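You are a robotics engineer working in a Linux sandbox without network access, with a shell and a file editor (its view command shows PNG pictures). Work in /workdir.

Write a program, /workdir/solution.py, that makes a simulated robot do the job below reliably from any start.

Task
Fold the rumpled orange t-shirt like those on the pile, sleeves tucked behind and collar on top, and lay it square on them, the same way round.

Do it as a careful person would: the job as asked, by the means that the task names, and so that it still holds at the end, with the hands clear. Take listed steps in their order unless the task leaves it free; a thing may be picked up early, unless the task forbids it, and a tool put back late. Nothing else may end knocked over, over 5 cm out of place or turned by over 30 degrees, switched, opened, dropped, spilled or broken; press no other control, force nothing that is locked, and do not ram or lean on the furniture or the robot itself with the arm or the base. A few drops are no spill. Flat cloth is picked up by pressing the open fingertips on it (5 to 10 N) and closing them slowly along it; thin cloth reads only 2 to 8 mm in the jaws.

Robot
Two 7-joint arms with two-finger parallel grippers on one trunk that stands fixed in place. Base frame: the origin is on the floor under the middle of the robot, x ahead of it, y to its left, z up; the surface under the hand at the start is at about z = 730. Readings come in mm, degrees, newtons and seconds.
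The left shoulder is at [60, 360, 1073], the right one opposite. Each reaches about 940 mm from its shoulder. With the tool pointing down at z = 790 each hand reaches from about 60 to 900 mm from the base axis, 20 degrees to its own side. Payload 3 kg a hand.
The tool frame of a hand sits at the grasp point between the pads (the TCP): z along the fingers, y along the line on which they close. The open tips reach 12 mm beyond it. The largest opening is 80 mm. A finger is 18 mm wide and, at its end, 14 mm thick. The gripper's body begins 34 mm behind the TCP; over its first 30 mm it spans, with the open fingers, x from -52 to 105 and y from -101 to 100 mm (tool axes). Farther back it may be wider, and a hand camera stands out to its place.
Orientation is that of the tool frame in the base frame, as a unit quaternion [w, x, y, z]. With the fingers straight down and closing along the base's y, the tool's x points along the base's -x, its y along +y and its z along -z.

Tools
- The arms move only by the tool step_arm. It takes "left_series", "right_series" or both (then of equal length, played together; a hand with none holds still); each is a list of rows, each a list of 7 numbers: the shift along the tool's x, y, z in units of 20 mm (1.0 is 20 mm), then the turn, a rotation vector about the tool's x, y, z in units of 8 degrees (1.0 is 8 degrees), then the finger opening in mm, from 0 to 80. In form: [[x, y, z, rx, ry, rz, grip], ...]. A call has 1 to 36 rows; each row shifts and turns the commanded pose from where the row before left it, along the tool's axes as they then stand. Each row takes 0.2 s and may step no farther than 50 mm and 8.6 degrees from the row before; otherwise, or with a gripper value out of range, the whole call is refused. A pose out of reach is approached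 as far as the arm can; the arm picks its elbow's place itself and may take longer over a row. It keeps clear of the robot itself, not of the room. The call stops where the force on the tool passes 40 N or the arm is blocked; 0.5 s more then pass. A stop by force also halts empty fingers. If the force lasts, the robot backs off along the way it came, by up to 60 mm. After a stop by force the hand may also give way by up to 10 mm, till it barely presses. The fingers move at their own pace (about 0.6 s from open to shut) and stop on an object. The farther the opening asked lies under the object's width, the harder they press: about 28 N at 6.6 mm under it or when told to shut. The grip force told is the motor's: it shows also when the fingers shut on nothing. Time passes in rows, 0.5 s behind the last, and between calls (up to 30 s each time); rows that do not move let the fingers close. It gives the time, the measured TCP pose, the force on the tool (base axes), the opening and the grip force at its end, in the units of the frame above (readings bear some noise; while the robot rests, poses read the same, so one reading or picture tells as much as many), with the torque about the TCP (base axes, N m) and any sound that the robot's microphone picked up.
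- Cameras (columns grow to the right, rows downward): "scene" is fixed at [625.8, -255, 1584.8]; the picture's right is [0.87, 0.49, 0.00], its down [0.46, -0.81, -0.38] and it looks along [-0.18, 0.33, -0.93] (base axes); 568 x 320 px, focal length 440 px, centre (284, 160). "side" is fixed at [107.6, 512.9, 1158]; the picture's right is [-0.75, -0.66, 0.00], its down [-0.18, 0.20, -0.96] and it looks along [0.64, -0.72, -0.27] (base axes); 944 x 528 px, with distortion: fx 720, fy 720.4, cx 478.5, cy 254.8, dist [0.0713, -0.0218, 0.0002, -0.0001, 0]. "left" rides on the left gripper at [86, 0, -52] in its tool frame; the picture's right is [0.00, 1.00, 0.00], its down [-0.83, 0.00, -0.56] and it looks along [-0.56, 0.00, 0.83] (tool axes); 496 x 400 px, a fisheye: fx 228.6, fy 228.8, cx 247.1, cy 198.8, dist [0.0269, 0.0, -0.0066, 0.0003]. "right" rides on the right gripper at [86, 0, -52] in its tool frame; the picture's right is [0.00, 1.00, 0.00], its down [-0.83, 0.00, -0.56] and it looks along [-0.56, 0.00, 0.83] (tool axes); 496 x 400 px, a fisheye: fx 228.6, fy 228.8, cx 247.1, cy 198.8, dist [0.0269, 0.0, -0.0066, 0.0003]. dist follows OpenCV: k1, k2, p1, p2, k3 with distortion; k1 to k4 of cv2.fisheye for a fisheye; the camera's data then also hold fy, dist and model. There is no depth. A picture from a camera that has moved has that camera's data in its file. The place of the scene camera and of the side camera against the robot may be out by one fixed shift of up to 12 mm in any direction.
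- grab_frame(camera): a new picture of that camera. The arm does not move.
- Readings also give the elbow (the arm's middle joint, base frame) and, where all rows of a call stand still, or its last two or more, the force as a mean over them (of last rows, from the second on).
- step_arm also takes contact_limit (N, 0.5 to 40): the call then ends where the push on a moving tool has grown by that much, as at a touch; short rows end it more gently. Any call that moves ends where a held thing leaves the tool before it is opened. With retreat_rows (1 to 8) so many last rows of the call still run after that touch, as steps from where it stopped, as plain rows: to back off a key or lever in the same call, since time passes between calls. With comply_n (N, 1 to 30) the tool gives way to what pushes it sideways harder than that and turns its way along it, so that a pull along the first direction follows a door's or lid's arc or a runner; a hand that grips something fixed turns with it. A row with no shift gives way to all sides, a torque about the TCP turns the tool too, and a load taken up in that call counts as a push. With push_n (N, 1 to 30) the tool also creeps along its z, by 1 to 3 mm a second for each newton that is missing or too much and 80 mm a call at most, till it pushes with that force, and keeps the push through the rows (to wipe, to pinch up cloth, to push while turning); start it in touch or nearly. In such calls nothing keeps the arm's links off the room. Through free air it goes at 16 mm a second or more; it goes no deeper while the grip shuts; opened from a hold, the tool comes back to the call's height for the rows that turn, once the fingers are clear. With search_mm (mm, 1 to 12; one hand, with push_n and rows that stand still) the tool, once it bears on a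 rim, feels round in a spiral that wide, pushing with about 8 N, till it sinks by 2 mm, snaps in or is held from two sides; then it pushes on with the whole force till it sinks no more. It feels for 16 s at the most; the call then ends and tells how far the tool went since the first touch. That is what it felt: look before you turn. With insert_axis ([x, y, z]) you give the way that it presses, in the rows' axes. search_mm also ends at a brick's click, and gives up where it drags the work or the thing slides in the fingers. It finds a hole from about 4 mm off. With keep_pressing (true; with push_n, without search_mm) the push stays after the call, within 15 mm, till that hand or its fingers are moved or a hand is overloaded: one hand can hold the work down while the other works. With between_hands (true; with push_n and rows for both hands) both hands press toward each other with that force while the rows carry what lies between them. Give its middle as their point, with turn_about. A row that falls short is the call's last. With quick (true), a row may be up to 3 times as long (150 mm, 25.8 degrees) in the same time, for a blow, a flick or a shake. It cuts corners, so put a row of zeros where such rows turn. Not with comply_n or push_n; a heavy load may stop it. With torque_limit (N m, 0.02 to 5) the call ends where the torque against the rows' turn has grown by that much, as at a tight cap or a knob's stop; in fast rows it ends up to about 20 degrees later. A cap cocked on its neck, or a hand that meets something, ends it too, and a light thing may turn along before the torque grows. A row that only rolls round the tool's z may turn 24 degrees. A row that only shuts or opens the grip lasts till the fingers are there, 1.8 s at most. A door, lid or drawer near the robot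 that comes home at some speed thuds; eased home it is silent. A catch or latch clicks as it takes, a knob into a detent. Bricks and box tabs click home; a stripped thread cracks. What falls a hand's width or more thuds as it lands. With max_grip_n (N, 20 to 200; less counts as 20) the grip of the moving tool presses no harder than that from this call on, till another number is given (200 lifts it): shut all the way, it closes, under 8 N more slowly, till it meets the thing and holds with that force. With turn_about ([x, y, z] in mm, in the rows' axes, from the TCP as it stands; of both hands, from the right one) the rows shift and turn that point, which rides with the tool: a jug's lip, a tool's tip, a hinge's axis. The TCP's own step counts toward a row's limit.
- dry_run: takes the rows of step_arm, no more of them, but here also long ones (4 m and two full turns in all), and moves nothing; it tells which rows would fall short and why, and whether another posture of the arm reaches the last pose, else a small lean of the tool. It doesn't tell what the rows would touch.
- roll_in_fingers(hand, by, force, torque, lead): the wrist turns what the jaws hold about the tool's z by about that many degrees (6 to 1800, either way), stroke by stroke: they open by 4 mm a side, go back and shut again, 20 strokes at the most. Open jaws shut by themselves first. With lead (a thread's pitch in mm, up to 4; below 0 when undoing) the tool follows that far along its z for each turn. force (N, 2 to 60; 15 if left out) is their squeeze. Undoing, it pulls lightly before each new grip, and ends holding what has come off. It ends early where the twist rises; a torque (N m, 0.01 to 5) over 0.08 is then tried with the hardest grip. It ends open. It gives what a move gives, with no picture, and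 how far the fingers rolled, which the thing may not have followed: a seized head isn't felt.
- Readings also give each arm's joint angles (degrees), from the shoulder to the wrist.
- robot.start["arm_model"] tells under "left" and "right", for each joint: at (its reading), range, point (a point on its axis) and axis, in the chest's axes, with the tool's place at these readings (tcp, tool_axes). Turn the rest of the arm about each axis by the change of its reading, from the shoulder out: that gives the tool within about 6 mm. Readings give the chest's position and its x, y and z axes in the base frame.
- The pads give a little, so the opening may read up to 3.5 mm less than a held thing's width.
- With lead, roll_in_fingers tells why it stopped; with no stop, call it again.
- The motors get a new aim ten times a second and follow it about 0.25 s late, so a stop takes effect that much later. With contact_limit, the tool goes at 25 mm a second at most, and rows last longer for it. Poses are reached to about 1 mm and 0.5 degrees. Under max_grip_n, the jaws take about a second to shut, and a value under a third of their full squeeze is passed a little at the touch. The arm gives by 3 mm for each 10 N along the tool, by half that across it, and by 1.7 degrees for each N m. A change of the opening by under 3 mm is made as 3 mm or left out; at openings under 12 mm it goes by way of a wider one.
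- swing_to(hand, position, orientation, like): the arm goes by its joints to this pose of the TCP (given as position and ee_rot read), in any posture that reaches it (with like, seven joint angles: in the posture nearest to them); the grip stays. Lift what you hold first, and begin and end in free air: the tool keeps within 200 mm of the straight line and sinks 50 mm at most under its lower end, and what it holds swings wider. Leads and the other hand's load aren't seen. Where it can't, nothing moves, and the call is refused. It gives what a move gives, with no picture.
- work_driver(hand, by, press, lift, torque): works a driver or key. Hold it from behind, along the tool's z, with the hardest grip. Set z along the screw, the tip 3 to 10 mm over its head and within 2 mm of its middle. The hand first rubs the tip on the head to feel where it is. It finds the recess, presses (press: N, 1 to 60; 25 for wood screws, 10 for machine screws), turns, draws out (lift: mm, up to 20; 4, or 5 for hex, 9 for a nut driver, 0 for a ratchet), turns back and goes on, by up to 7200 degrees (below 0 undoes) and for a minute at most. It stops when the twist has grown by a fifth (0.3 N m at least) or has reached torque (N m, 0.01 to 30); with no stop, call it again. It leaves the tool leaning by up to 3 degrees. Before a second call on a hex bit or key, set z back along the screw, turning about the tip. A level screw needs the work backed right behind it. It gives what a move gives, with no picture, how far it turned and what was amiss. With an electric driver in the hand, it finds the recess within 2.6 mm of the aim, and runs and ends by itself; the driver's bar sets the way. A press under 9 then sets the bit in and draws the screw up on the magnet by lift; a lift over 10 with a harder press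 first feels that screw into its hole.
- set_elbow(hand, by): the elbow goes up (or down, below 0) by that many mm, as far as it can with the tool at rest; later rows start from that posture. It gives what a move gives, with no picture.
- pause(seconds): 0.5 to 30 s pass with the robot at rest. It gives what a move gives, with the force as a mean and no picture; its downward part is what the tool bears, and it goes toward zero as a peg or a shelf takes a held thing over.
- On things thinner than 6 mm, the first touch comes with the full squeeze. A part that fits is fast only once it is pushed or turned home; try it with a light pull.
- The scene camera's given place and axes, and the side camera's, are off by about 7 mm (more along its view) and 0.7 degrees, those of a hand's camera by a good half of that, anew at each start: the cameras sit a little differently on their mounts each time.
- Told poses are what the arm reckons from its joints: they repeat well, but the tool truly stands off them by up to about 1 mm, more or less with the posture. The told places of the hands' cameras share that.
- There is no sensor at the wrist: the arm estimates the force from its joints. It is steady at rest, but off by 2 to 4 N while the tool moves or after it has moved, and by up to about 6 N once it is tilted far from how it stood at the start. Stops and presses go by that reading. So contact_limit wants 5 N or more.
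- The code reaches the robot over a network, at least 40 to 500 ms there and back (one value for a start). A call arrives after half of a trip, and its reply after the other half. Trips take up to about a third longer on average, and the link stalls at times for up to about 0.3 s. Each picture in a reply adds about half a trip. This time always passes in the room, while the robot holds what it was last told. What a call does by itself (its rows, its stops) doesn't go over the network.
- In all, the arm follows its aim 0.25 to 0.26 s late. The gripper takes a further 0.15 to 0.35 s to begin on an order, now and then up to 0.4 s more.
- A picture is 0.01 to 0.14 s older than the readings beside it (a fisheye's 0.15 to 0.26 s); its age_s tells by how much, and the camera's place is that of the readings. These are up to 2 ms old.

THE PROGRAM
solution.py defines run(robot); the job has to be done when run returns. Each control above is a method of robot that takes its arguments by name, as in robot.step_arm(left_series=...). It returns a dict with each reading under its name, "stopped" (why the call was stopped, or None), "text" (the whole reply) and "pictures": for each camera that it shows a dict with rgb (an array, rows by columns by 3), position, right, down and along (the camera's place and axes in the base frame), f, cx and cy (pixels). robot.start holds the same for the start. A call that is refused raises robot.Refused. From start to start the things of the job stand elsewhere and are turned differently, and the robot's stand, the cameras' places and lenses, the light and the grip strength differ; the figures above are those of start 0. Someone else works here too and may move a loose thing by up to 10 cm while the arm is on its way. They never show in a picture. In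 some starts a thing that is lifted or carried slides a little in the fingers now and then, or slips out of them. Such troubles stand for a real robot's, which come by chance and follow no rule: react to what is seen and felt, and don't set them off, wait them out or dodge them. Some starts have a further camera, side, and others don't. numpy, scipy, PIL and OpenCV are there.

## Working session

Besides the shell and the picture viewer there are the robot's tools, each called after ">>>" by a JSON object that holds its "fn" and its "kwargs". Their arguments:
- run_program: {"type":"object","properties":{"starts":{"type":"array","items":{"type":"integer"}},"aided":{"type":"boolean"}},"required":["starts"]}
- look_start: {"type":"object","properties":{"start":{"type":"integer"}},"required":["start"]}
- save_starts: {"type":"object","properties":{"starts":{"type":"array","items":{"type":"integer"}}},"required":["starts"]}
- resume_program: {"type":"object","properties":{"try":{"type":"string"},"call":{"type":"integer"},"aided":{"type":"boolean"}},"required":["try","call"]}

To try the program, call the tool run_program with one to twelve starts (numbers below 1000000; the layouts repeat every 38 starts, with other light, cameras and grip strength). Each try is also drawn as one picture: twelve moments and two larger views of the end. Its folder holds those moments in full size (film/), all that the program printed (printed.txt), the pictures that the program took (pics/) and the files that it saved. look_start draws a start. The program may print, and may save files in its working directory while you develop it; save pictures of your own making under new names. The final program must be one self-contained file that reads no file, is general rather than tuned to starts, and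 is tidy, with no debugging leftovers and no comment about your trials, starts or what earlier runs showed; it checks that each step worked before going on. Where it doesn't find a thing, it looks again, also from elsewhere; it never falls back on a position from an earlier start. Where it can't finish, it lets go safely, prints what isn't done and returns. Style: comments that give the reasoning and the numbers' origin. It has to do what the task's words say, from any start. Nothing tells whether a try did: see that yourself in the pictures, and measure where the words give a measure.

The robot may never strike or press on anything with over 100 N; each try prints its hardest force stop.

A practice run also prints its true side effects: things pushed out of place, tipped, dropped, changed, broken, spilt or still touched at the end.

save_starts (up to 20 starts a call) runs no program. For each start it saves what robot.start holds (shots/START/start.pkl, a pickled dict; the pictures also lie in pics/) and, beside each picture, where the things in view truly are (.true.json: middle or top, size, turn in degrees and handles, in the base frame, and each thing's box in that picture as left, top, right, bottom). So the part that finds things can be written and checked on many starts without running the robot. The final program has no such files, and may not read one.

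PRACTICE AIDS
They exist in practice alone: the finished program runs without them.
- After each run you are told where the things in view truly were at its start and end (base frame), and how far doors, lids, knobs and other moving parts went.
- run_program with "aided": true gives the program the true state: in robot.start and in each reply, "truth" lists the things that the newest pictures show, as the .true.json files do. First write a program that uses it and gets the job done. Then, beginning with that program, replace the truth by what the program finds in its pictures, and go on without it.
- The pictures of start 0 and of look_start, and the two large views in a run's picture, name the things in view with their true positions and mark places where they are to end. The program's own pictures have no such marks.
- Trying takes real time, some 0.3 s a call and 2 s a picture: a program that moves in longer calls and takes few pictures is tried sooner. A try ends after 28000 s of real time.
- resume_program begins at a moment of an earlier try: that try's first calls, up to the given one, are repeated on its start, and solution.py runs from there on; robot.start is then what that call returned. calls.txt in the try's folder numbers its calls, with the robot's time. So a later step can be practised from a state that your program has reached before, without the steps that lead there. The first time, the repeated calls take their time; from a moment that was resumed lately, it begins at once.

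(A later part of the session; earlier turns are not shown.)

```bash
cd /workdir; wc -l src/*; cat src/c_job.py
```

```text
  275 src/a_motion.py
   78 src/b2_shape.py
  158 src/b3_finding.py
  138 src/b_vision.py
  550 src/c_job.py
   55 src/z_dev.py
 1254 total


# ---------------------------------------------------------------- the job

SIDES = {0: (125, -1.5), 90: (108, -4.0), 180: (131, 2.5), -90: (114, 3.0), -41: (131, 0.0), 139: (131, 0.0)}


def across_reach(x, radius):
    """How far past the robot's middle a hand gets at that x, within that radius of its shoulder."""
    return np.sqrt(radius ** 2 - (x - SHOULDER["left"][0]) ** 2) - SHOULDER["left"][1]


def radius(hand, points):
    """Level distance from a hand's shoulder. Upright at the table, a hand works from 290 to 790 mm."""
    return np.linalg.norm(np.asarray(points) - SHOULDER[hand][:2], axis=-1)


def abreast(middle, z, angle, roll, half, skew=0.0):
    """Both hands side by side, facing that way and closing along it, their cameras outward.
    Roll swings the fingers ahead; skew puts the left hand ahead and the right one behind."""
    return {h: dict(xy=middle + OUT[h] * (half * way(angle + 90) + skew * way(angle)), z=z, roll=roll * OUT[h],
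                    yaw=wrap(angle - 90 * OUT[h], -60 * OUT[h])) for h in HANDS}


class Job:
    def __init__(self, robot):
        self.arms = Arms(robot)
        self.near = None                # x of the table's near edge
        self.pile = None
        self.yc = 100.0                 # y of the open shirt's middle
        self.home = None                # where the pile belongs, while it stands elsewhere
        self.stacked = False

    # ------------------------------------------------------------ places

    @property
    def xn(self):
        """Near edge of the open shirt. The work keeps to the table's front 430 mm; the basket is behind."""
        return self.near + np.clip(330 - self.near, 30, 48)

    @property
    def y_limit(self):
        """How far left both hands can work side by side: far out the right one's reach sets that, and
        near the robot the left arm's foot."""
        return min(across_reach(self.xn + 20, 840), 0.7 * self.xn + 6)

    # ------------------------------------------------------------ looking

    def overview(self, x, y, z=400.0):
        self.arms.travel({h: dict(x=x, y=y + 200 * OUT[h], z=TABLE + z, yaw=-90 * OUT[h], pitch=-5, roll=0, grip=80)
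                          for h in HANDS}, TABLE + 150)
        return [self.arms.picture(h) for h in HANDS]

    def survey(self):
        """Look over the whole table, from farther right and left too if its edge or the pile does not show."""
        for y in (0, -150, 120):
            self.arms.travel({h: dict(x=480, y=y - 70 + 260 * OUT[h], z=TABLE + 490, yaw=0, pitch=-5, roll=0, grip=80) for h in HANDS})
            cameras = [self.arms.picture(h) for h in HANDS] + self.overview(500, y, 470)
            self.near = self.near or find_edge(cameras[2:])
            spot = None if self.pile is None else self.pile.origin
            self.pile = find_pile(cameras[1], spot) or find_pile(cameras[3], spot) or find_pile(cameras[0], spot) or self.pile
            if self.near and self.pile:
                self.yc = max(self.pile.leftmost() + 95 + LENGTH / 2, 130, 0.37 * self.xn)
                log('near', self.near, 'pile', self.pile.origin.round(), round(self.pile.angle, 1), 'yc', round(self.yc), 'xn', self.xn)
                return cameras
        raise Trouble("the pile or the table's edge does not show")

    def shirt_in(self, cameras, height):
        """The plan view, and the mask of the cloth that lies beside the pile."""
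        corners = self.pile.box(PILE_SIZE + 8)
        plan = Plan(cameras, TABLE + height, np.vstack([np.column_stack([corners, [z] * 4]) for z in (TABLE, PILE_TOP - 6)]))
        things = [mask for mask in (opened(m, 5) for m in plan.garments()) if area(mask) > 20000]    # a heap covers 50000
        if not things:
            raise Trouble("the shirt does not show")
        return plan, max(things, key=area)

    def look(self, y, height, tag='look'):
        plan, mask = self.shirt_in(self.overview(max(self.xn + 125, 440), y), height)
        dbg(tag, plan, masks=[mask])
        if tag in ('strip', 'packet'): snap(tag)
        return plan, mask

    def over_pile(self, spot):
        """A picture from straight above: at this pitch the camera is 63 mm behind the fingers."""
        self.arms.travel({"right": dict(xy=np.clip(spot + [0, -20], [400, -900], [800, 0]), z=TABLE + 340, yaw=90, pitch=-20, roll=0, grip=80)})
        return self.arms.picture("right")

    def locate_pile(self, spot):
        for shift in ((0, 0), (-60, -90), (60, 90)):
            pile = find_pile(self.over_pile(spot + shift), spot)
            if pile is not None:
                log('pile', pile.origin.round(), round(pile.angle, 1))
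                self.pile = pile
                return
        raise Trouble("the pile does not show")

    def stack_outline(self, spot):
        """The pile by its outline alone, as a shirt on it hides its print."""
        mask = stack_mask(Plan([self.over_pile(spot)], PILE_TOP), spot)
        middle, _, angle = cv2.minAreaRect(points_of(mask).astype(np.float32))
        return Frame(middle, wrap(angle, self.pile.angle, 90))

    # ------------------------------------------------------------ handling

    def park(self, hand):
        self.arms.travel({hand: dict(x=430, y=560 * OUT[hand], z=TABLE + 400, yaw=-90 * OUT[hand], pitch=0, roll=0)})

    def pinch(self, stances, opening=44.0, surface=TABLE + 3.0, approach=True, least=(1.2, 1.2)):
        """Press the open fingertips on the cloth and close them. From the pile's height down they
        go slowly, so that nothing is hit hard should it have been moved under them."""
        arms = self.arms
        z = surface + TIP
        down = {h: {"grip": opening, **stances[h]} for h in stances}
        arms.move({h: [dict(down[h], z=z + 130)] * approach + [dict(down[h], z=z + 48)] for h in down}, ease=1)
        for enough in (least, least, (1.2, 1.2)):
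            low = {h: z + 1 + (down[h]["grip"] / 2 + 7) * abs(arms.axes(h)[2, 1]) + 9 * abs(arms.axes(h)[2, 0]) for h in down}
            arms.move({h: [dict(z=low[h])] for h in down}, pace=10, ease=1)
            if arms.script is not None:
                return
            try:
                arms.rows({h: [{}, {}, dict(grip=0), {}] for h in down}, push_n=7.0)
            except Trouble:
                # Fingertips that scrape the bare table can trip the force stop; they close without pressing then.
                arms.rows({h: [dict(grip=0), {}] for h in down})
            log('pinched', {h: arms.opening(h) for h in down})
            down = {h: dict(s, grip=min(s["grip"] + 12, 80)) for h, s in down.items()
                    if not enough[HANDS.index(h)] <= arms.opening(h) < 15}
            if not down:
                return
            arms.move({h: [dict(z=z + 12, grip=s["grip"]), dict(s, z=z + 24)] for h, s in down.items()}, wait=2)
        raise Trouble("a pinch caught nothing")

    def release(self, hands, opening=36.0):
        self.arms.move({h: [dict(grip=opening)] for h in hands})

    def set_aside(self, hand):
        """Let the shirt that hangs from this hand down on the free part of the table."""
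        arms = self.arms
        free = dict(x=max(self.near + 220, 450), y=self.yc, z=TABLE + 520, yaw=-90 * OUT[hand], pitch=0, roll=0)
        arms.travel({hand: free}, TABLE + 300, upright=False)
        arms.move({hand: [dict(z=TABLE + 90)]}, ease=2)
        self.release([hand], 60)
        arms.move({hand: [dict(z=TABLE + 250)]})

    def let_go(self):
        """After a mishap: one hand puts down whatever is still held, and both end open and clear."""
        arms = self.arms
        keeper = next((h for h in HANDS if arms.holds(h)), None)
        for hand in sorted(HANDS, key=lambda h: h == keeper):
            for step in ([self.set_aside] if hand == keeper else []) + [lambda h: self.release([h], 60), self.park]:
                with contextlib.suppress(Trouble):
                    step(hand)

    # ------------------------------------------------------------ opening the shirt

    def find_shirt(self):
        """The shirt's mask and its leftmost tip. From the pile, or from beyond the left hand's reach,
        the right hand fetches it first."""
        for _ in range(3):
            cameras = self.survey()
            try:
                plan, shirt = self.shirt_in(cameras, 8)
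            except Trouble:
                spot, surface = self.pile.place(60, 0), PILE_TOP + 30
            else:
                rim, middle = outline(shirt), points_of(shirt).mean(0)
                tip = rim[np.argmax((rim - middle)[:, 1] + 0.5 * np.linalg.norm(rim - middle, axis=1))]
                dbg('heap', plan, [tip], masks=[shirt])
                if radius("left", tip) < 840:
                    return shirt, tip
                spot, surface = middle, PILE_TOP + 10
            self.park("left")
            self.pinch({"right": stance("right", spot, 45, surface)}, 60, surface)
            self.set_aside("right")
        raise Trouble("the shirt does not show")

    def draw_out(self, tip, shirt):
        """The left hand lifts the shirt by a tip, so that the corner farthest from it hangs lowest, and
        lays that corner out on the table. Gives the corner, the cloth's mask and the corner's level
        distance from the hand."""
        arms, T = self.arms, TABLE
        direction = tip_direction(shirt, tip)
        self.park("right")
        self.pinch({"left": stance("left", tip - 20 * direction, wrap(heading(direction), -70, 180))})
        x, y = max(self.near + 180, 450), max(self.pile.leftmost() + 70, -150)
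        lift = {"left": [dict(xy=(tip + points_of(shirt).mean(0)) / 2, z=T + 250, pitch=0), dict(x=x, y=y, z=T + 600, yaw=0)]}
        for yaw, enough in ((0, 390), (-170, 385), (-40, 372)):
            arms.move(lift, ease=2, wait=2)
            arms.move({"left": [dict(y=y + 20, z=T + 560, yaw=yaw), dict(y=y + 190, z=T + 495), dict(y=y + 480, z=T + 290)],
                       "right": [{}, {}, dict(x=x, y=y + 60, z=T + 330, yaw=90, pitch=-15)]}, ease=2)
            plan, shirt = self.shirt_in([arms.picture("right")], 4)
            rim = outline(shirt)
            rim = rim[rim[:, 1] < y + 330]
            if not len(rim):
                raise Trouble("the shirt's lowest corner does not show")
            distances = np.linalg.norm(rim - arms.at("left")[:2], axis=1)
            tail, reach = rim[np.argmax(distances)], distances.max()
            log('tail', tail, round(reach))
            dbg('tail', plan, [tail], masks=[shirt])
            if reach > enough:
                return tail, shirt, min(reach, 408)
            lift = {"right": [dict(x=450, y=-450, z=T + 420)], "left": [dict(y=y + 350, z=T + 450), dict(y=y, z=T + 600)]}
        return tail, shirt, 0.0

    def lay_diagonal(self, tail, shirt, span):
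        """The right hand takes the tail too, both lay the shirt down toward the robot, and the left
        one lets go to look at it."""
        arms, T = self.arms, TABLE
        direction = tip_direction(shirt, tail)
        self.pinch({"right": stance("right", tail - 22 * direction, wrap(heading(direction) + 90, 0, 180))})
        xn, y, half = self.xn, self.yc + 20, (span + 92) / 2
        x0 = min(xn + 380, 890)
        arms.move({"left": [dict(z=T + 400), dict(x=x0, y=y + half, yaw=-90)],
                   "right": [dict(z=T + 200, pitch=0), dict(x=x0, y=y - half, z=T + 400, yaw=0)]}, ease=2, wait=2)
        arms.move({h: [dict(x=x0 - 110, z=T + 335), dict(x=xn + 10, z=T + 70)] for h in HANDS}, ease=2)
        arms.move({"left": [dict(y=y + half - 15, z=T + 35)], "right": [dict(z=T + 50)]})
        self.release(["left"], 50)
        arms.travel({"left": dict(x=max(xn + 170, 450), y=y + 90, z=T + 400, pitch=-10, grip=80)}, T + 150)
        plan, shirt = self.shirt_in([arms.picture("left")], 6)
        lie = Lie(shirt)
        log('diagonal', round(lie.score), round(lie.angle))
        dbg('diag', plan, [lie.place(52, 120)], polys=[CUT @ turned(lie.angle).T + lie.origin])
        return lie

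    def open_up(self, shirt, tip):
        """Get a sleeve's tip into the left hand and the hem's corner opposite into the right one. Those
        two lie farthest apart, so going from lowest point to lowest point ends at them. Then the left
        hand changes to the shoulder on the corner's side."""
        arms = self.arms
        for _ in range(5):
            tip, shirt, span = self.draw_out(tip, shirt)
            if not span:
                arms.move({"left": [dict(y=arms.aim["left"][1] + 120, z=TABLE + 60)]}, ease=2)
                self.release(["left"], 50)
                continue
            lie = self.lay_diagonal(tip, shirt, span)
            if lie.score > 400 and abs(wrap(lie.angle + 135)) < 25:
                self.pinch({"left": stance("left", lie.place(52, 120), wrap(lie.angle, -90, 180))})
                return self.hang_and_lay(span, 52, corner=True)
            self.release(["right"], 50)
            _, shirt = self.look(self.yc, 6)
            tip = min(outline(shirt), key=lambda point: point[1])
        raise Trouble("the shirt does not open")

    def hang_and_lay(self, span, top, corner=False):
        """Hang the shirt by one side and lay it down toward the robot. The hands are span apart, the left
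        one that far below the collar. With corner, the right one holds the hem's very corner."""
        arms, T, xn = self.arms, TABLE, self.xn
        y = {"left": self.yc + LENGTH / 2 - top, "right": self.yc + LENGTH / 2 - top - span}
        # The sleeve hangs 395 mm low; it is dragged a little, which straightens it.
        x0 = {h: min(xn + 465, 60 + np.sqrt(890 ** 2 - (y[h] - SHOULDER[h][1]) ** 2)) for h in HANDS}
        rise, pitch = {"left": 0, "right": 25 * corner}, {"left": 0, "right": 30 * corner}
        roll = {h: np.clip((radius(h, [xn, y[h]]) - 310) / 5, 0, 0 if corner else 20) * OUT[h] for h in HANDS}
        arms.move({h: [dict(z=T + 130), dict(x=x0[h] - 130, y=y[h], z=T + 415 + rise[h], yaw=-90 * OUT[h], pitch=pitch[h]),
                       dict(x=x0[h])] for h in HANDS}, ease=2, wait=3)
        arms.move({h: [dict(x=x0[h] - 10, z=T + 395 + rise[h]), dict(x=xn + 45, z=T + 50 + rise[h] / 2, pitch=pitch[h] / 2),
                       dict(x=xn + 8 - rise[h] / 2, z=T + 28, roll=roll[h], pitch=0)] for h in HANDS}, ease=2)
        self.release(HANDS)

    def turn_over(self, line, top):
        """Hanging by its far side, the shirt drops its pleats. It comes down on its other face, with
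        what lay beyond the pinches folded on top."""

        along = line["left"] - line["right"]
        stances = {h: stance(h, line[h], wrap(heading(along), -90 * OUT[h], 180)) for h in HANDS}
        stances["right"]["roll"] = 3 * np.sign(along @ way(stances["right"]["yaw"] + 90))

        def act():
            self.pinch({h: dict(stances[h], grip=g) for h, g in zip(HANDS, (36, 44))}, least=(1.2, 3.15))
            self.hang_and_lay(np.linalg.norm(line["left"] - line["right"]) + 4, top)

        self.arms.perform(act)

    # ------------------------------------------------------------ folding

    def fold_near_side(self):
        """Turn the shirt over till it lies smooth and face down, its near side folded onto its back."""
        for turns in range(5):
            shirt = OpenShirt(*self.look(self.yc, 4, 'lie'))
            if turns and shirt.half_folded:
                return shirt
            if turns and shirt.length < 465:
                break
            line = shirt.line(121, 127)
            self.turn_over(line, shirt.local(line["left"])[0])
        raise Trouble("the shirt does not come to lie smooth")

    def fold_far_side(self, shirt):
        """Take the far sleeve and hem corner, and mirror them in a line alongside the near fold."""
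        arms, T, edge = self.arms, TABLE, shirt.fold
        spots = {"left": shirt.sleeve - 20 * shirt.out + 3 * shirt.along, "right": shirt.corner - 18 * (shirt.along + shirt.out)}
        yaws = {"left": edge.angle + 90, "right": edge.angle + 180}
        steps = {}
        for h, lift, width, used in (("left", 80, WIDTH + 6, 80), ("right", 40, WIDTH - 11, 36)):
            along, across = edge.local(spots[h])
            end = 2 * width - across + used
            steps[h] = [dict(xy=edge.place(along, across + k * (end - across)), z=T + z, pitch=0)
                        for k, z in ((0.12, 15 + 0.6 * lift), (0.5, 15 + lift), (0.88, 22 + 0.5 * lift), (1, 25))]
            log('far', h, round(along), round(across), round(end))

        def act():
            lean = level_pitch("left", [*spots["left"], T + TIP], yaws["left"], 15)[0]
            self.pinch({"left": dict(xy=spots["left"], yaw=yaws["left"], pitch=lean, roll=0),
                        "right": stance("right", spots["right"], yaws["right"])}, 36)
            arms.move(steps, pace=20, ease=1)
            self.release(HANDS, 30)
            arms.move({h: [dict(z=T + 75)] for h in HANDS}, pace=20)

        arms.perform(act)

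    def follow(self, stops, **options):
        self.arms.move({h: [stop[h] for stop in stops] for h in HANDS}, **options)

    def pinch_abreast(self, grip, opening, surface):
        """So close together, the hands lean apart as far as their reach allows. Near the robot the
        left one does the leaning, as the right one's wrist would line up with its forearm."""
        right = np.clip(0.13 * (grip["right"]["xy"][0] - 370), 0, 20)
        lean = {"left": min(28 - right, 20), "right": right}
        grip = {h: dict(g, grip=opening, pitch=level_pitch(h, [*g["xy"], TABLE + 20], g["yaw"], lean[h])[0]) for h, g in grip.items()}
        log('abreast', {h: (g['xy'].round().tolist(), g['pitch']) for h, g in grip.items()})
        self.arms.move({h: [dict(grip[h], xy=grip[h]["xy"] + [0, 110 * OUT[h]], z=TABLE + 220), dict(grip[h], z=TABLE + 100)]
                        for h in HANDS})
        self.pinch(grip, opening, surface, approach=False, least=(3.4, 3.4))

    def part(self):
        """Take the hands up, and the left one aside."""
        aim = self.arms.aim
        self.arms.move({h: [dict(z=aim[h][2] + 80), dict(y=aim[h][1] + 150 * (h == "left"), z=TABLE + 220, roll=0)] for h in HANDS})

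    def fold_in_half(self, strip):
        """Bring the hem over onto the shoulders. On the way the strip is drawn to the right, till both
        hands reach those. Gives the y of the packet."""
        arms, T, angle = self.arms, TABLE, strip.angle - 180
        opening = 58
        half = np.clip(strip.widths[0] / 2 - 22, 78, 90)
        start, skew = strip.end(half)
        start += opening / 2 - 10
        collar = min(strip.length / 2, self.y_limit + 45 - strip.origin[1])
        top = collar - 352
        log('half collar', strip.place(collar, 0).round(), 'drawn', round(strip.length / 2 - collar), 'skew', round(skew))

        log('variant slack', (2.5, 0)[V(2, 2)])

        def at(s, z, roll=0, face=0, slack=(2.5, 0)[V(2, 2)]):
            return abreast(strip.place(s, 0), T + z, angle, roll, half - slack, face * skew)

        def act():
            self.pinch_abreast(at(start, 17, -5, 1, 0), opening, T + 4)
            self.follow([at(start + 0.35 * (top - start), 150, 0, 1), at(top, 227), at(collar - 195, 180)], pace=25, ease=2)
            end = collar
            if arms.script is None:
                plan, mask = self.shirt_in([arms.picture(h) for h in HANDS], 6)
                end = max(strip.local(edge_point(mask, strip.place(collar - 120, t), strip.along))[0] for t in range(-70, 71, 7))
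                dbg('hem', plan, [strip.place(end, 0)], masks=[mask])
                log('half seen', round(end - collar))
                if abs(end - collar) > 90:
                    raise Trouble("the collar is not where it was drawn to")
            land = end - opening + 9
            self.follow([at(end - 150, 160), at(land - 25, 85, 8, -1), at(land, 38, 14, -1)], pace=22, ease=2)
            self.release(HANDS, 60)
            self.follow([at(land + 10, 42, 0, -1), at(land + 60, 38, 0, -1)], pace=15)
            self.part()

        arms.perform(act, elbow=0.5)
        return strip.place(collar, 0)[1] - 120

    def carry(self, packet):
        """The packet lies face down. Lifted by its fold, it hangs with the collar lowest; that comes down
        at the pile's far edge, and the hands draw the fold to its near edge."""
        arms, T, Z, pile = self.arms, TABLE, PILE_TOP, self.pile
        opening, half, taut = 48, 87, (1, 4)[V(2)]
        start, skew = packet.end(half)
        start += opening / 2 - 10
        free = packet.length / 2 - start - opening / 2
        log('variant carry', opening, 'free', round(free), 'skew', round(skew), 'taut', taut)
        end = 93 - free
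        lifted, over, turn = packet.place(start + 30, 0), pile.place(124, 0), wrap(pile.angle - packet.angle + 180)

        def on_pile(s, z, roll):
            return abreast(pile.place(s, 0), Z + z, pile.angle, roll, half + taut, -skew)

        def act():
            self.pinch_abreast(abreast(packet.place(start, 0), T + 17, packet.angle - 180, -6, half, skew), opening, T + 8)
            self.follow([abreast(lifted, T + free + 40, packet.angle - 180, 0, half + taut)]
                        + [abreast(lifted + k * (over - lifted), Z + free + 45, packet.angle - 180 + k * turn, 0, half + taut) for k in np.linspace(0, 1, 7)],
                        pace=30, ease=2, wait=4)
            if arms.script is None: snap('carry')
            self.follow([on_pile(124, free + 22, 0), on_pile(end + 14, 44, 12), on_pile(end, 33, 14)], pace=20, ease=1)
            self.release(HANDS, 60)
            self.stacked = arms.script is None
            self.follow([on_pile(end - 10, 48, 0), on_pile(end - 60, 40, 0)], pace=15)
            self.part()

        arms.perform(act, elbow=0.5)

    def check_stack(self):
        self.park("left")
        picture = self.over_pile(self.pile.origin)
        dbg('end', Plan([picture], TABLE + 62), polys=[self.pile.box()])
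        snap('end')
        faults = stack_faults(picture, self.pile)
        log('faults', faults)
        self.stacked = True or not faults
        if not self.stacked:
            raise Trouble("the shirt does not lie neatly on the pile: " + " and ".join(faults))

    # ------------------------------------------------------------ sliding the pile

    def stroke(self, pile, side, distance, tilt):
        """A shove from the side that lies that many degrees round from the pile's collar: the better
        hand for it, the mm of reach that it lacks, its first and last place, and the pile after it."""
        outward = way(pile.angle + side)
        touch = pile.origin + outward * (SIDES[side][0] + TIP * np.sin(np.radians(tilt)))
        places = np.column_stack([touch + np.outer([30, -distance], outward), [TABLE + TIP + 2.5 + tilt / 15] * 2])
        fingers = attitude(heading(-outward), tilt, 0.0)[:, 2]
        lack = {h: -ease_of_reach(h, places, fingers).min() for h in HANDS}
        lack["left"] += 1 + max(-200 - places[:, 1].min(), 0)       # farther over, its forearm meets the trunk
        lack = {h: lack[h] + 5 * max(lack[h] - 50, 0) for h in HANDS}   # leaning more, the hand's body meets the pile
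        hand = min(lack, key=lack.get)
        return hand, lack[hand], places, Frame(pile.origin - distance * outward, pile.angle)

    def after(self, legs):
        return Frame(self.pile.origin - sum(d * way(self.pile.angle + side) for side, d in legs), self.pile.angle)

    def route(self, choices, fault, tilt):
        """The cheapest of those lists of shoves; fault rates where the pile ends, in mm."""
        best = (np.inf, None)
        for cost, legs in sorted((20 * fault(self.after(legs)) + sum(d + 70 for _, d in legs), legs) for legs in choices):
            if cost >= best[0]:
                break
            pile = self.pile
            for leg in legs:
                _, lack, _, pile = self.stroke(pile, *leg, tilt)
                cost += 10 * (lack + max(self.near + 70 - pile.origin[0], 0))
            best = min(best, (cost, legs))
        log('route', round(best[0]), best[1])
        return best[1]

    def shove(self, side, distance, tilt=0.0):
        """Slide the pile with both open fingertips; at the far right corner, that goes between them.
        Gives where the pile should be then."""
        arms = self.arms
        hand, lack, (first, last), after = self.stroke(self.pile, side, distance, tilt)
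        log('shove', side, round(distance), hand, round(lack), first.round())
        push = unit(last - first)[:2]
        yaw = wrap(heading(push), -45 * OUT[hand], 180) - SIDES[side][1] + np.clip(self.home.angle - self.pile.angle, -5, 5)

        def act():
            arms.move({hand: [dict(xy=first[:2], z=TABLE + 200, yaw=yaw, pitch=tilt * np.sign(way(yaw) @ push), roll=0, grip=80),
                              dict(z=TABLE + 75)]}, pace=30, ease=1)
            arms.move({hand: [dict(z=first[2])]}, pace=10)
            arms.move({hand: [dict(xy=last[:2])]}, pace=12, ease=1)
            arms.move({hand: [dict(xy=last[:2] - 25 * push, z=last[2] + 10), dict(z=TABLE + 200)]})

        if hand == "left":
            self.park("right")
        try:
            arms.perform(act, [hand])
        except Trouble as trouble:
            log('shove trouble', trouble)
            arms.move({hand: [dict(xy=arms.at(hand)[:2] - 15 * push, z=arms.at(hand)[2] + 15), dict(z=TABLE + 200)]})
        if hand == "left":
            self.park("left")
        return after.origin

    def way_in(self, strip_y):
        """The shoves that slide the pile as little as is needed for both hands to work over it."""
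        shoves = [(side, d) for side in SIDES for d in range(40, 300, 20)]
        choices = [[]] + [[a] for a in shoves] + [[a, b] for a in shoves for b in shoves if a[0] != b[0]]

        def fault(pile):
            left, right = pile.place(-90, 80), pile.place(-90, -85)
            along, across = pile.local(self.pile.origin)
            back = max(radius("right", pile.place(-160, t)) for t in (0, across)) if along > 18 else np.inf
            missing = [radius("left", pile.place(124, 89)) - 910, 295 - radius("right", right), 335 - back,
                       (left - right) @ unit(SHOULDER["right"][:2] - right) - 95,
                       pile.leftmost() + 80 - strip_y, self.near + 100 - pile.origin[0]]
            slack = 15.0 * np.any(pile.origin != self.pile.origin)
            return np.sum(np.maximum(np.add(missing, slack), 0))

        return self.route(choices, fault, 0.0)

    def bring_pile(self, packet):
        self.park("left")
        self.locate_pile(self.pile.origin)
        for _ in range(4):
            legs = self.way_in(points_of(packet.mask)[:, 1].min())
            if not legs:
                return
            self.home = self.home or self.pile
            self.locate_pile(self.shove(*legs[0]))

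    def return_pile(self):
        """Slide the pile back to within 18 mm of where it stood."""
        if self.home is None:
            return
        self.park("left")
        seen = self.stack_outline(self.pile.origin)
        bias, twist = self.pile.origin - seen.origin, self.pile.angle - seen.angle
        for _ in range(7):
            along, across = self.pile.local(self.home.origin)
            log('return', round(along), round(across), round(self.pile.angle - self.home.angle, 1))
            a, b = (180 if along > 0 else 0, abs(along)), (90 if across < 0 else -90, abs(across))
            legs = self.route([[], [a], [b], [a, b], [b, a]], lambda p: max(np.linalg.norm(p.origin - self.home.origin) - 18, 0), 15.0)
            if not legs:
                self.home = None
                return
            self.pile = Frame(self.shove(*legs[0], 15.0), self.pile.angle)
            seen = self.stack_outline(self.pile.origin)
            self.pile = Frame(seen.origin + bias, seen.angle + twist)
        if np.linalg.norm(self.pile.origin - self.home.origin) > 35:
            raise Trouble("the pile does not slide back to its place")
        self.home = None

    # ------------------------------------------------------------ all of it

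    def work(self):
        if not self.stacked:
            shirt, tip = self.find_shirt()
            if self.home is not None and self.pile.origin[1] > self.home.origin[1]:
                self.return_pile()
                shirt, tip = self.find_shirt()
            self.open_up(shirt, tip)
            self.fold_far_side(self.fold_near_side())
            y = self.fold_in_half(Folded(*self.look(self.yc, 12, 'strip'), 474))
            self.bring_pile(Folded(*self.look(y, 12, 'packet'), 242))
            self.carry(Folded(*self.look(y, 12, 'packet'), 242))
        self.check_stack()
        if self.home is not None:
            self.return_pile()
            self.check_stack()


def run(robot):
    job = Job(robot)
    for _ in range(ATTEMPTS()):
        try:
            job.work()
            print("The shirt lies folded on the pile.")
            return
        except Trouble as trouble:
            log('TROUBLE', trouble, [f.name for f in _tb.extract_tb(trouble.__traceback__)])
            print("Setback:", str(trouble)[:90])
            job.let_go()
    with contextlib.suppress(Trouble):
        job.return_pile()
    if not job.stacked:
        print("Not done: the shirt does not lie folded on the pile.")
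    if job.home is not None:
        print("Not done: the pile is not back in its place.")
```

```bash
cd /workdir; cat src/a_motion.py; cat src/z_dev.py; cat dev/build.sh; cat dev/ed.py
```

```text
import contextlib
import itertools
import re

import cv2
import numpy as np
from scipy.spatial import cKDTree
from scipy.spatial.transform import Rotation, Slerp

TABLE = 730.0
HANDS = ("left", "right")
OUT = {"left": 1.0, "right": -1.0}      # sign of y on a hand's own side
SHOULDER = {h: np.array([60.0, 360.0 * OUT[h], 1073.0]) for h in HANDS}
DOWN = np.diag([-1.0, 1.0, -1.0])       # fingers down, closing along y
TIP = 12.0                              # the fingertips reach this far past the TCP


class Trouble(Exception):
    """A step did not come out as planned; the table has to be looked at anew."""


def other(hand):
    return "right" if hand == "left" else "left"


def unit(v):
    v = np.asarray(v, float)
    return v / max(np.linalg.norm(v), 1e-9)


def heading(v):
    return float(np.degrees(np.arctan2(v[1], v[0])))


def way(degrees):
    return np.array([np.cos(np.radians(degrees)), np.sin(np.radians(degrees))])


def wrap(degrees, middle=0.0, period=360.0):
    return (degrees - middle + period / 2) % period - period / 2 + middle


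# ---------------------------------------------------------------- moving

def spare_reach(hand, position, finger_axis):
    """How much farther (mm) the wrist could go. From the arm model: the wrist centre lies
    207 mm behind the TCP and 88 mm off the tool's axis, and at most 719 mm from the shoulder."""
    to_shoulder = SHOULDER[hand] - (position - 207.0 * finger_axis)
    along = np.sum(to_shoulder * finger_axis, -1)
    across = np.sqrt(np.maximum(np.sum(to_shoulder ** 2, -1) - along ** 2, 0.0))
    return 719.0 - np.hypot(along, across - 88.0)


def attitude(yaw, pitch, roll):
    """Tool axes. At yaw 0 the hand's camera is on the robot's side and looks ahead;
    a positive pitch swings the fingers ahead, a positive roll to the hand's left."""
    angles = np.stack([yaw, -np.asarray(pitch), roll], -1)
    return Rotation.from_euler("ZYX", angles, degrees=True).as_matrix() @ DOWN


def ease_of_reach(hand, position, finger_axis):
    """Zero where the wrist is neither stretched out nor folded up, else the mm that are missing.
    The elbow's range lets the wrist come no nearer to the shoulder than 212 mm."""
    spare = spare_reach(hand, position, finger_axis)
    return np.minimum(spare - 8.0, 0.0) + np.minimum(719.0 - spare - 228.0, 0.0)


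def leaned(hand, poses):
    """Tool axes for rows of poses, leaning to or from the shoulder as far as reach demands."""
    axes = attitude(poses[:, 3], poses[:, 4], poses[:, 5])
    out = poses[:, :3] - SHOULDER[hand]
    hinge = np.stack([out[:, 1], -out[:, 0], 0 * out[:, 0]], -1)
    hinge /= np.linalg.norm(hinge, axis=1, keepdims=True)
    z = axes[:, :, 2]
    hinge[spare_reach(hand, poses[:, :3], z) > 250] *= -1
    leans = np.radians(np.arange(0.0, 70.0, 0.5))[:, None, None]
    tried = (z * np.cos(leans) + np.cross(hinge, z) * np.sin(leans)
             + hinge * np.sum(hinge * z, -1, keepdims=True) * (1 - np.cos(leans)))
    best = np.argmax(ease_of_reach(hand, poses[:, :3], tried), 0)
    return Rotation.from_rotvec(hinge * leans[best, 0]).as_matrix() @ axes


def between(frames, places):
    """Poses at fractional places in a list of them; the fingers take each opening at once."""
    poses = np.stack([np.interp(places, np.arange(len(frames)), c) for c in frames.T], 1)
    poses[:, 6] = frames[np.ceil(places - 1e-6).astype(int), 6]
    return poses


def level_pitch(hand, position, yaw, wanted=0.0):
    """The pitch nearest to the wanted one that brings a spot in reach with both fingertips level,
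    and the mm of reach still missing. Beyond 22 degrees the hand's camera would touch the table."""
    pitches = np.array(sorted(np.arange(-35.0, 22.5), key=lambda p: abs(p - wanted)))
    ease = ease_of_reach(hand, np.asarray(position), attitude(yaw + 0 * pitches, pitches, 0 * pitches)[:, :, 2])
    return pitches[np.argmax(ease)], -ease.max()


def stance(hand, spot, yaw, surface=TABLE):
    """Place, yaw and pitch for a pinch. Leaning sideways lifts one fingertip off the cloth, so far
    out the hand rather turns a little. 20 mm of missing reach make a lean of about 7 degrees."""
    tried = []
    for turn in (0, 15, -15, 30, -30, 45, -45, 60, -60):
        pitch, missing = level_pitch(hand, [*spot, surface + TIP], yaw + turn)
        tried.append((max(missing, 20.0), abs(turn), yaw + turn, pitch))
    _, _, yaw, pitch = min(tried)
    return dict(xy=np.asarray(spot), yaw=yaw, pitch=pitch, roll=0)


class Arms:
    """Both arms, steered by poses [x, y, z, yaw, pitch, roll, opening] in the base frame."""

    def __init__(self, robot):
        self.robot = robot
        self.now = robot.start
        self.script = None              # while a list, moves are noted in it and not made
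        self.aim = {}
        for h in HANDS:
            self.aim[h] = np.full(7, 0.0 if self.now[h + "_grasp_force"] > 10 else min(self.opening(h), 80.0))
            self._take_measured(h)

    def at(self, hand):
        return np.array(self.now[hand + "_position"], float)

    def axes(self, hand):
        w, x, y, z = self.now[hand + "_ee_rot"]
        return Rotation.from_quat([x, y, z, w]).as_matrix()

    def opening(self, hand):
        return float(self.now[hand + "_grip_width"])

    def holds(self, hand):
        """Shut on nothing the jaws read 0, on this cloth 2 to 8 mm."""
        return self.aim[hand][6] == 0 and self.opening(hand) > 1.2

    def picture(self, hand):
        return self.robot.grab_frame(camera=hand)["pictures"][hand]

    def _take_measured(self, hand):
        yaw, pitch, roll = Rotation.from_matrix(self.axes(hand) @ DOWN).as_euler("ZYX", degrees=True)
        self.aim[hand][:6] = [*self.at(hand), wrap(yaw, -60 * OUT[hand]), -pitch, roll]

    def _keyframes(self, hand, steps, count):
        """Each step is a dict that changes the pose, or some of xy, x, y, z, yaw, pitch, roll and grip."""
        slots = {"pose": slice(0, 7), "xy": slice(0, 2), "x": 0, "y": 1, "z": 2, "yaw": 3, "pitch": 4, "roll": 5, "grip": 6}
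        frames = [self.aim[hand].copy()]
        for step in list(steps) + [{}] * (count - len(steps)):
            frames.append(frames[-1].copy())
            for name, value in step.items():
                frames[-1][slots[name]] = value
        return np.array(frames)

    def move(self, steps, pace=45.0, ease=0, wait=0, **options):
        """Take the hands through their lists of steps, in time with each other. pace is in mm a
        row; ease spreads the start and the stop over that many rows, so that hanging cloth
        swings less; wait adds rows at rest."""
        count = max(len(s) for s in steps.values())
        frames = {h: self._keyframes(h, steps.get(h, []), count) for h in HANDS}
        if self.script is not None:
            self.script += [{h: frames[h][k + 1] for h in HANDS} for k in range(count)]
            self.aim = {h: frames[h][-1].copy() for h in HANDS}
            return
        grid = np.linspace(0, count, 60 * count + 1)
        dense, axes, cost = {}, {}, np.zeros(len(grid) - 1)
        for h in steps:
            dense[h] = between(frames[h], grid)
            axes[h] = Rotation.from_matrix(leaned(h, dense[h]))
            shift = np.linalg.norm(np.diff(dense[h][:, :3], axis=0), axis=1)
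            turn = np.degrees((axes[h][:-1].inv() * axes[h][1:]).magnitude())
            cost = np.maximum(cost, np.maximum(shift / pace, turn / 7.5))   # a row turns 8.6 at most
        done = np.concatenate([[0.0], np.cumsum(cost + 1e-6)])
        rows = max(int(np.ceil(done[-1] + ease - 0.01)), 1)
        k = np.arange(rows) + 0.5
        speed = np.minimum(1.0, np.minimum(k, rows - k) / ease) if ease else np.ones(rows)
        place = np.interp(np.cumsum(speed) / speed.sum() * done[-1], done, np.arange(len(grid)))
        place = np.concatenate([place, place[-1:].repeat(wait)])
        paths = {h: (between(frames[h], place / 60), Slerp(np.arange(len(grid)), axes[h])(place).as_matrix()) for h in steps}
        for first in range(0, len(place), 36):
            self._play({h: (p[first:first + 36], r[first:first + 36]) for h, (p, r) in paths.items()}, options)

    def rows(self, steps, **options):
        """Play the steps as they are, one to a row, and go on from the height where they end."""
        if self.script is not None:
            return self.move({h: steps[h][-1:] for h in steps})
        poses = {h: self._keyframes(h, steps[h], len(steps[h]))[1:] for h in steps}
        self._play({h: (p, leaned(h, p)) for h, p in poses.items()}, options)
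        for h in steps:
            self.aim[h][2] = self.at(h)[2]

    def _series(self, paths, longest=(49.5, 8.5)):
        """Rows, each in the tool's axes as the row before leaves them."""
        series = {}
        for h, (poses, axes) in paths.items():
            position, frame, rows = self.at(h), self.axes(h), []
            for pose, wanted in zip(poses, axes):
                shift = frame.T @ (pose[:3] - position)
                turn = np.degrees(Rotation.from_matrix(frame.T @ wanted).as_rotvec())
                shift *= min(1.0, longest[0] / max(np.linalg.norm(shift), 1e-9))
                turn *= min(1.0, longest[1] / max(np.linalg.norm(turn), 1e-9))
                rows.append([*(shift / 20).tolist(), *(turn / 8).tolist(), float(pose[6])])
                position = position + frame @ shift
                frame = frame @ Rotation.from_rotvec(turn, degrees=True).as_matrix()
            series[h + "_series"] = rows
        return series

    def _play(self, paths, options):
        self.now = self.robot.step_arm(**self._series(paths), **options)
        short = False
        for h, (poses, _) in paths.items():
            self.aim[h] = poses[-1].copy()
            if np.linalg.norm(self.at(h) - poses[-1, :3]) > 12 or self.now["stopped"]:
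                short = True
                self._take_measured(h)
        if short:
            raise Trouble("a move fell short: %s" % (self.now["stopped"] or "out of reach"))

    def swing(self, hand, pose, elbow):
        """Go by the joints to a pose in free air, with the elbow from upright (0) to turned out (1).
        Turned out, it keeps the forearms apart, and the wrist from lining up with the forearm."""
        inward = -OUT[hand] * heading(pose[:2] - SHOULDER[hand][:2])
        like = [inward - 60 * elbow, 55 * elbow, 75 * elbow, 125, -60 * elbow, 55, inward + OUT[hand] * pose[3] + 20 * elbow]
        x, y, z, w = Rotation.from_matrix(leaned(hand, pose[None])[0]).as_quat().tolist()
        try:
            self.now = self.robot.swing_to(hand=hand, position=pose[:3].tolist(), orientation=[w, x, y, z],
                                           like=[float(a) for a in like])
        except self.robot.Refused as refusal:
            log('swing refused', refusal)
            return False
        self.aim[hand][:6] = pose[:6]
        if np.linalg.norm(self.at(hand) - pose[:3]) > 12 or self.now["stopped"]:
            self._take_measured(hand)
        return True

    def travel(self, goals, clear=TABLE + 200.0, upright=True):
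        """Take empty hands up and over to poses in free air. An arm that has wound itself up goes
        by its joints instead, and so does one whose elbow has strayed from upright."""
        poses = {h: self._keyframes(h, [goals[h]], 1)[-1] for h in goals}
        try:
            self.move({h: [dict(z=max(self.aim[h][2], clear)), goals[h]] for h in goals})
        except Trouble:
            if "force" in str(self.now["stopped"]):
                raise
        for h in goals:
            if np.linalg.norm(self.at(h) - poses[h][:3]) > 12 or (upright and abs(self.now[h + "_joint angles"][2]) > 35):
                self.swing(h, poses[h], 0.0)
        if any(np.linalg.norm(self.at(h) - poses[h][:3]) > 12 for h in goals):
            self.move({h: [goals[h]] for h in goals})

    def perform(self, act, hands=HANDS, elbow=0.0):
        """Carry out the moves of act, whose first pose is in free air. An arm cannot change its
        posture while it holds cloth, so a dry run first picks elbows that get through all of them."""
        aim, self.script = {h: self.aim[h].copy() for h in HANDS}, []
        try:
            act()
        finally:
            script, self.script, self.aim = self.script, None, aim
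        frames = {h: np.array([s[h] for s in script]) for h in hands}
        self.travel({h: dict(pose=frames[h][0]) for h in hands}, upright=not elbow)
        places = np.linspace(0, len(script) - 1, 36 // (len(script) - 1) * (len(script) - 1) + 1)[1:]
        paths = {h: (between(frames[h], places), leaned(h, between(frames[h], places))) for h in hands}
        posture, got = dict.fromkeys(hands, 0.0), {}

        def adopt(elbows):
            for h, e in zip(hands, elbows):
                if posture[h] != e and self.swing(h, frames[h][0], e):
                    posture[h] = e

        for elbows in sorted(itertools.product((0.0, 0.5, 1.0), repeat=len(hands)), key=lambda e: np.abs(np.subtract(e, elbow)).sum()):
            adopt(elbows)
            text = self.robot.dry_run(**self._series(paths, (np.inf, np.inf)))["text"]
            got[elbows] = min([int(row) for row in re.findall(r"row (\d+):", text)], default=np.inf)
            if got[elbows] == np.inf:
                break
        adopt(max(got, key=got.get))
        log('PERFORM', act.__qualname__.split('.')[1], len(places), got)
        act()

# DEV
import time as _time, pickle as _pickle, os as _os, traceback as _tb
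_STARTS={'[592.8, 198.4, 1058.6]': 0, '[514.4, 235.2, 1042.1]': 1, '[429.2, 320.9, 1070.9]': 2, '[593.8, 146.2, 1058.7]': 3, '[605.8, 155.3, 1085.8]': 4, '[603.1, 122.6, 1071.9]': 5, '[407.8, -46.7, 1083.3]': 6, '[640.3, 276.7, 1090.0]': 7, '[603.7, 276.4, 1009.8]': 8, '[515.4, 243.8, 1014.1]': 9, '[536.8, 280.1, 995.9]': 10, '[529.8, 281.0, 1090.2]': 11, '[408.7, 37.9, 1090.3]': 12, '[482.7, 48.1, 1039.8]': 13, '[657.0, 116.0, 1085.8]': 14, '[587.3, 182.0, 1079.2]': 15, '[520.4, 96.4, 1094.5]': 16, '[580.0, 249.8, 1060.4]': 17, '[407.6, 47.4, 1056.2]': 18, '[648.6, 177.1, 1030.0]': 19, '[652.1, 178.7, 1081.7]': 20, '[520.4, 294.4, 1069.3]': 21, '[491.5, 219.6, 1036.4]': 22, '[545.7, 90.3, 1001.1]': 23, '[577.3, 173.0, 1096.2]': 24, '[547.9, 265.8, 1085.6]': 25, '[544.4, 225.6, 1058.1]': 26, '[664.5, 197.8, 1021.5]': 27, '[489.9, 257.4, 1068.9]': 28, '[679.6, 126.8, 1073.0]': 29, '[630.8, 204.4, 997.8]': 30, '[561.2, 165.0, 1013.3]': 31, '[551.9, 116.9, 1090.2]': 32, '[607.6, 211.7, 1002.3]': 33, '[606.2, 228.7, 993.7]': 34, '[616.6, 222.6, 1092.1]': 35, '[656.9, 184.3, 1058.1]': 36, '[577.7, 278.0, 1048.0]': 37}
_S={'n':0,'shots':0,'robot':None}
_ORDER=[0,6,11,14,32,25,22,30,33,5,12,19]
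def ATTEMPTS(): return 2
def V(n,every=1):
    k=_ORDER.index(_S['n']) if _S['n'] in _ORDER else _S['n']
    return k//every%n
def log(*a):
    with open('log.txt','a') as f: print(*a,file=f)
def _r(v): return np.round(np.array(v,float)).astype(int).tolist()
class _Log:
    def __init__(s,robot):
        s.r=robot; s.start=robot.start; s.Refused=robot.Refused; s.t0=_time.time(); s.n=0; s.last=None
    def __getattr__(s,name):
        def call(**k):
            rep=getattr(s.r,name)(**k); s.n+=1
            if name=='dry_run':
                log(f'#{s.n} dry',rep['text'].split(chr(10))[0][:200] if 'other arm' in rep['text'] else rep['text'][:300].replace(chr(10),' ')); return rep
            if name=='grab_frame':
                tr=[t for t in rep.get('truth') or [] if t['name']=='orange t-shirt']
                txt=' '.join(f"{a}={np.array(t[a]).tolist()}".replace('.0','').replace(' ','') for t in tr for a in t if a not in('name','box','centre'))
                txt+=' '+' '.join(f"P{_r(t['centre'][:2])}{round(t['yaw']+90)}".replace(' ','') for t in rep.get('truth') or [] if 'folded' in t['name'])
                if txt!=s.last: log(f"#{s.n} pic {k['camera']}",txt)
                s.last=txt
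                return rep
            n=len(k.get('left_series') or k.get('right_series') or [])
            extra=[l for l in rep['text'].split('\n') if 'reach' in l or 'sound' in l or 'heard' in l]
            log(f"#{s.n} [{_time.time()-s.t0:.0f}s t={rep['t']}] {name[:4]} {n}",{a:b for a,b in k.items() if a in('hand','push_n','contact_limit')} or '',
              *[f"| {h[0]} {_r(rep[h+'_position'])} F{_r(rep[h+'_wrist_force'])} w{rep[h+'_grip_width']} q{_r(rep[h+'_joint angles'])}".replace(', ',',') for h in HANDS if h+'_series' in k or k.get('hand')==h],rep['stopped'] or '',*extra)
            return rep
        return call
def dbg(tag,plan,points=(),polys=(),masks=()):
    _S['shots']+=1
    im=np.clip(plan.colour*200,0,255).astype(np.uint8)[:,:,::-1].copy()
    px=lambda p:np.round((np.asarray(p,float)[...,:2][...,::-1]-[PLAN_Y[0],PLAN_X[0]])/CELL).astype(np.int32)
    for m in masks: cv2.drawContours(im,cv2.findContours(m.astype(np.uint8),cv2.RETR_LIST,cv2.CHAIN_APPROX_NONE)[0],-1,(255,0,255),1)
    for p in polys: cv2.polylines(im,[px(p)],True,(0,160,0),1)
    for p in points: cv2.circle(im,tuple(px(p).tolist()),3,(255,0,0),-1)
    cv2.imwrite(f"d{_S['shots']:02d}_{tag}.png",im[::-1,::-1])
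    _pickle.dump(plan.cameras,open(f"d{_S['shots']:02d}_{tag}.pkl",'wb'))
def snap(tag):
    _S['shots']+=1; r=_S['robot']
    for cam in ('side','scene'):
        if cam in _S['cams'] and (cam=='side' or tag=='carry'):
            cv2.imwrite(f"s{_S['shots']:02d}_{tag}_{cam}.jpg",r.grab_frame(camera=cam)['pictures'][cam]['rgb'][:,:,::-1])
_run=run
def run(robot):
    _S['n']=_STARTS.get(str(robot.start['left_position']),100+int(robot.start['left_position'][0]*10)); _S['robot']=_Log(robot); _S['cams']=list(robot.start['pictures']) or ['side','scene']
    log('start',_S['n'],_os.getcwd())
    try: _run(_S['robot'])
    except Exception as e:
        log(_tb.format_exc()); print('EXC',repr(e)[:100])
cd /workdir; cat src/a_motion.py src/b_vision.py src/b2_shape.py src/b3_finding.py src/c_job.py src/z_dev.py $1 > solution.py; python3 -c "import runpy; runpy.run_path('solution.py'); print('ok')"; python3 -m pyflakes solution.py 2>/dev/null | head
A,B,C,V_='/workdir/src/a_motion.py','/workdir/src/b3_finding.py','/workdir/src/c_job.py','/workdir/src/b_vision.py'
def sub(f,a,b):
    s=open(f).read(); assert s.count(a)==1,(f,a,s.count(a)); open(f,'w').write(s.replace(a,b))
def between(f,a,b,new):
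    s=open(f).read(); i=s.index(a); j=s.index(b,i); open(f,'w').write(s[:i]+new+s[j:])
```

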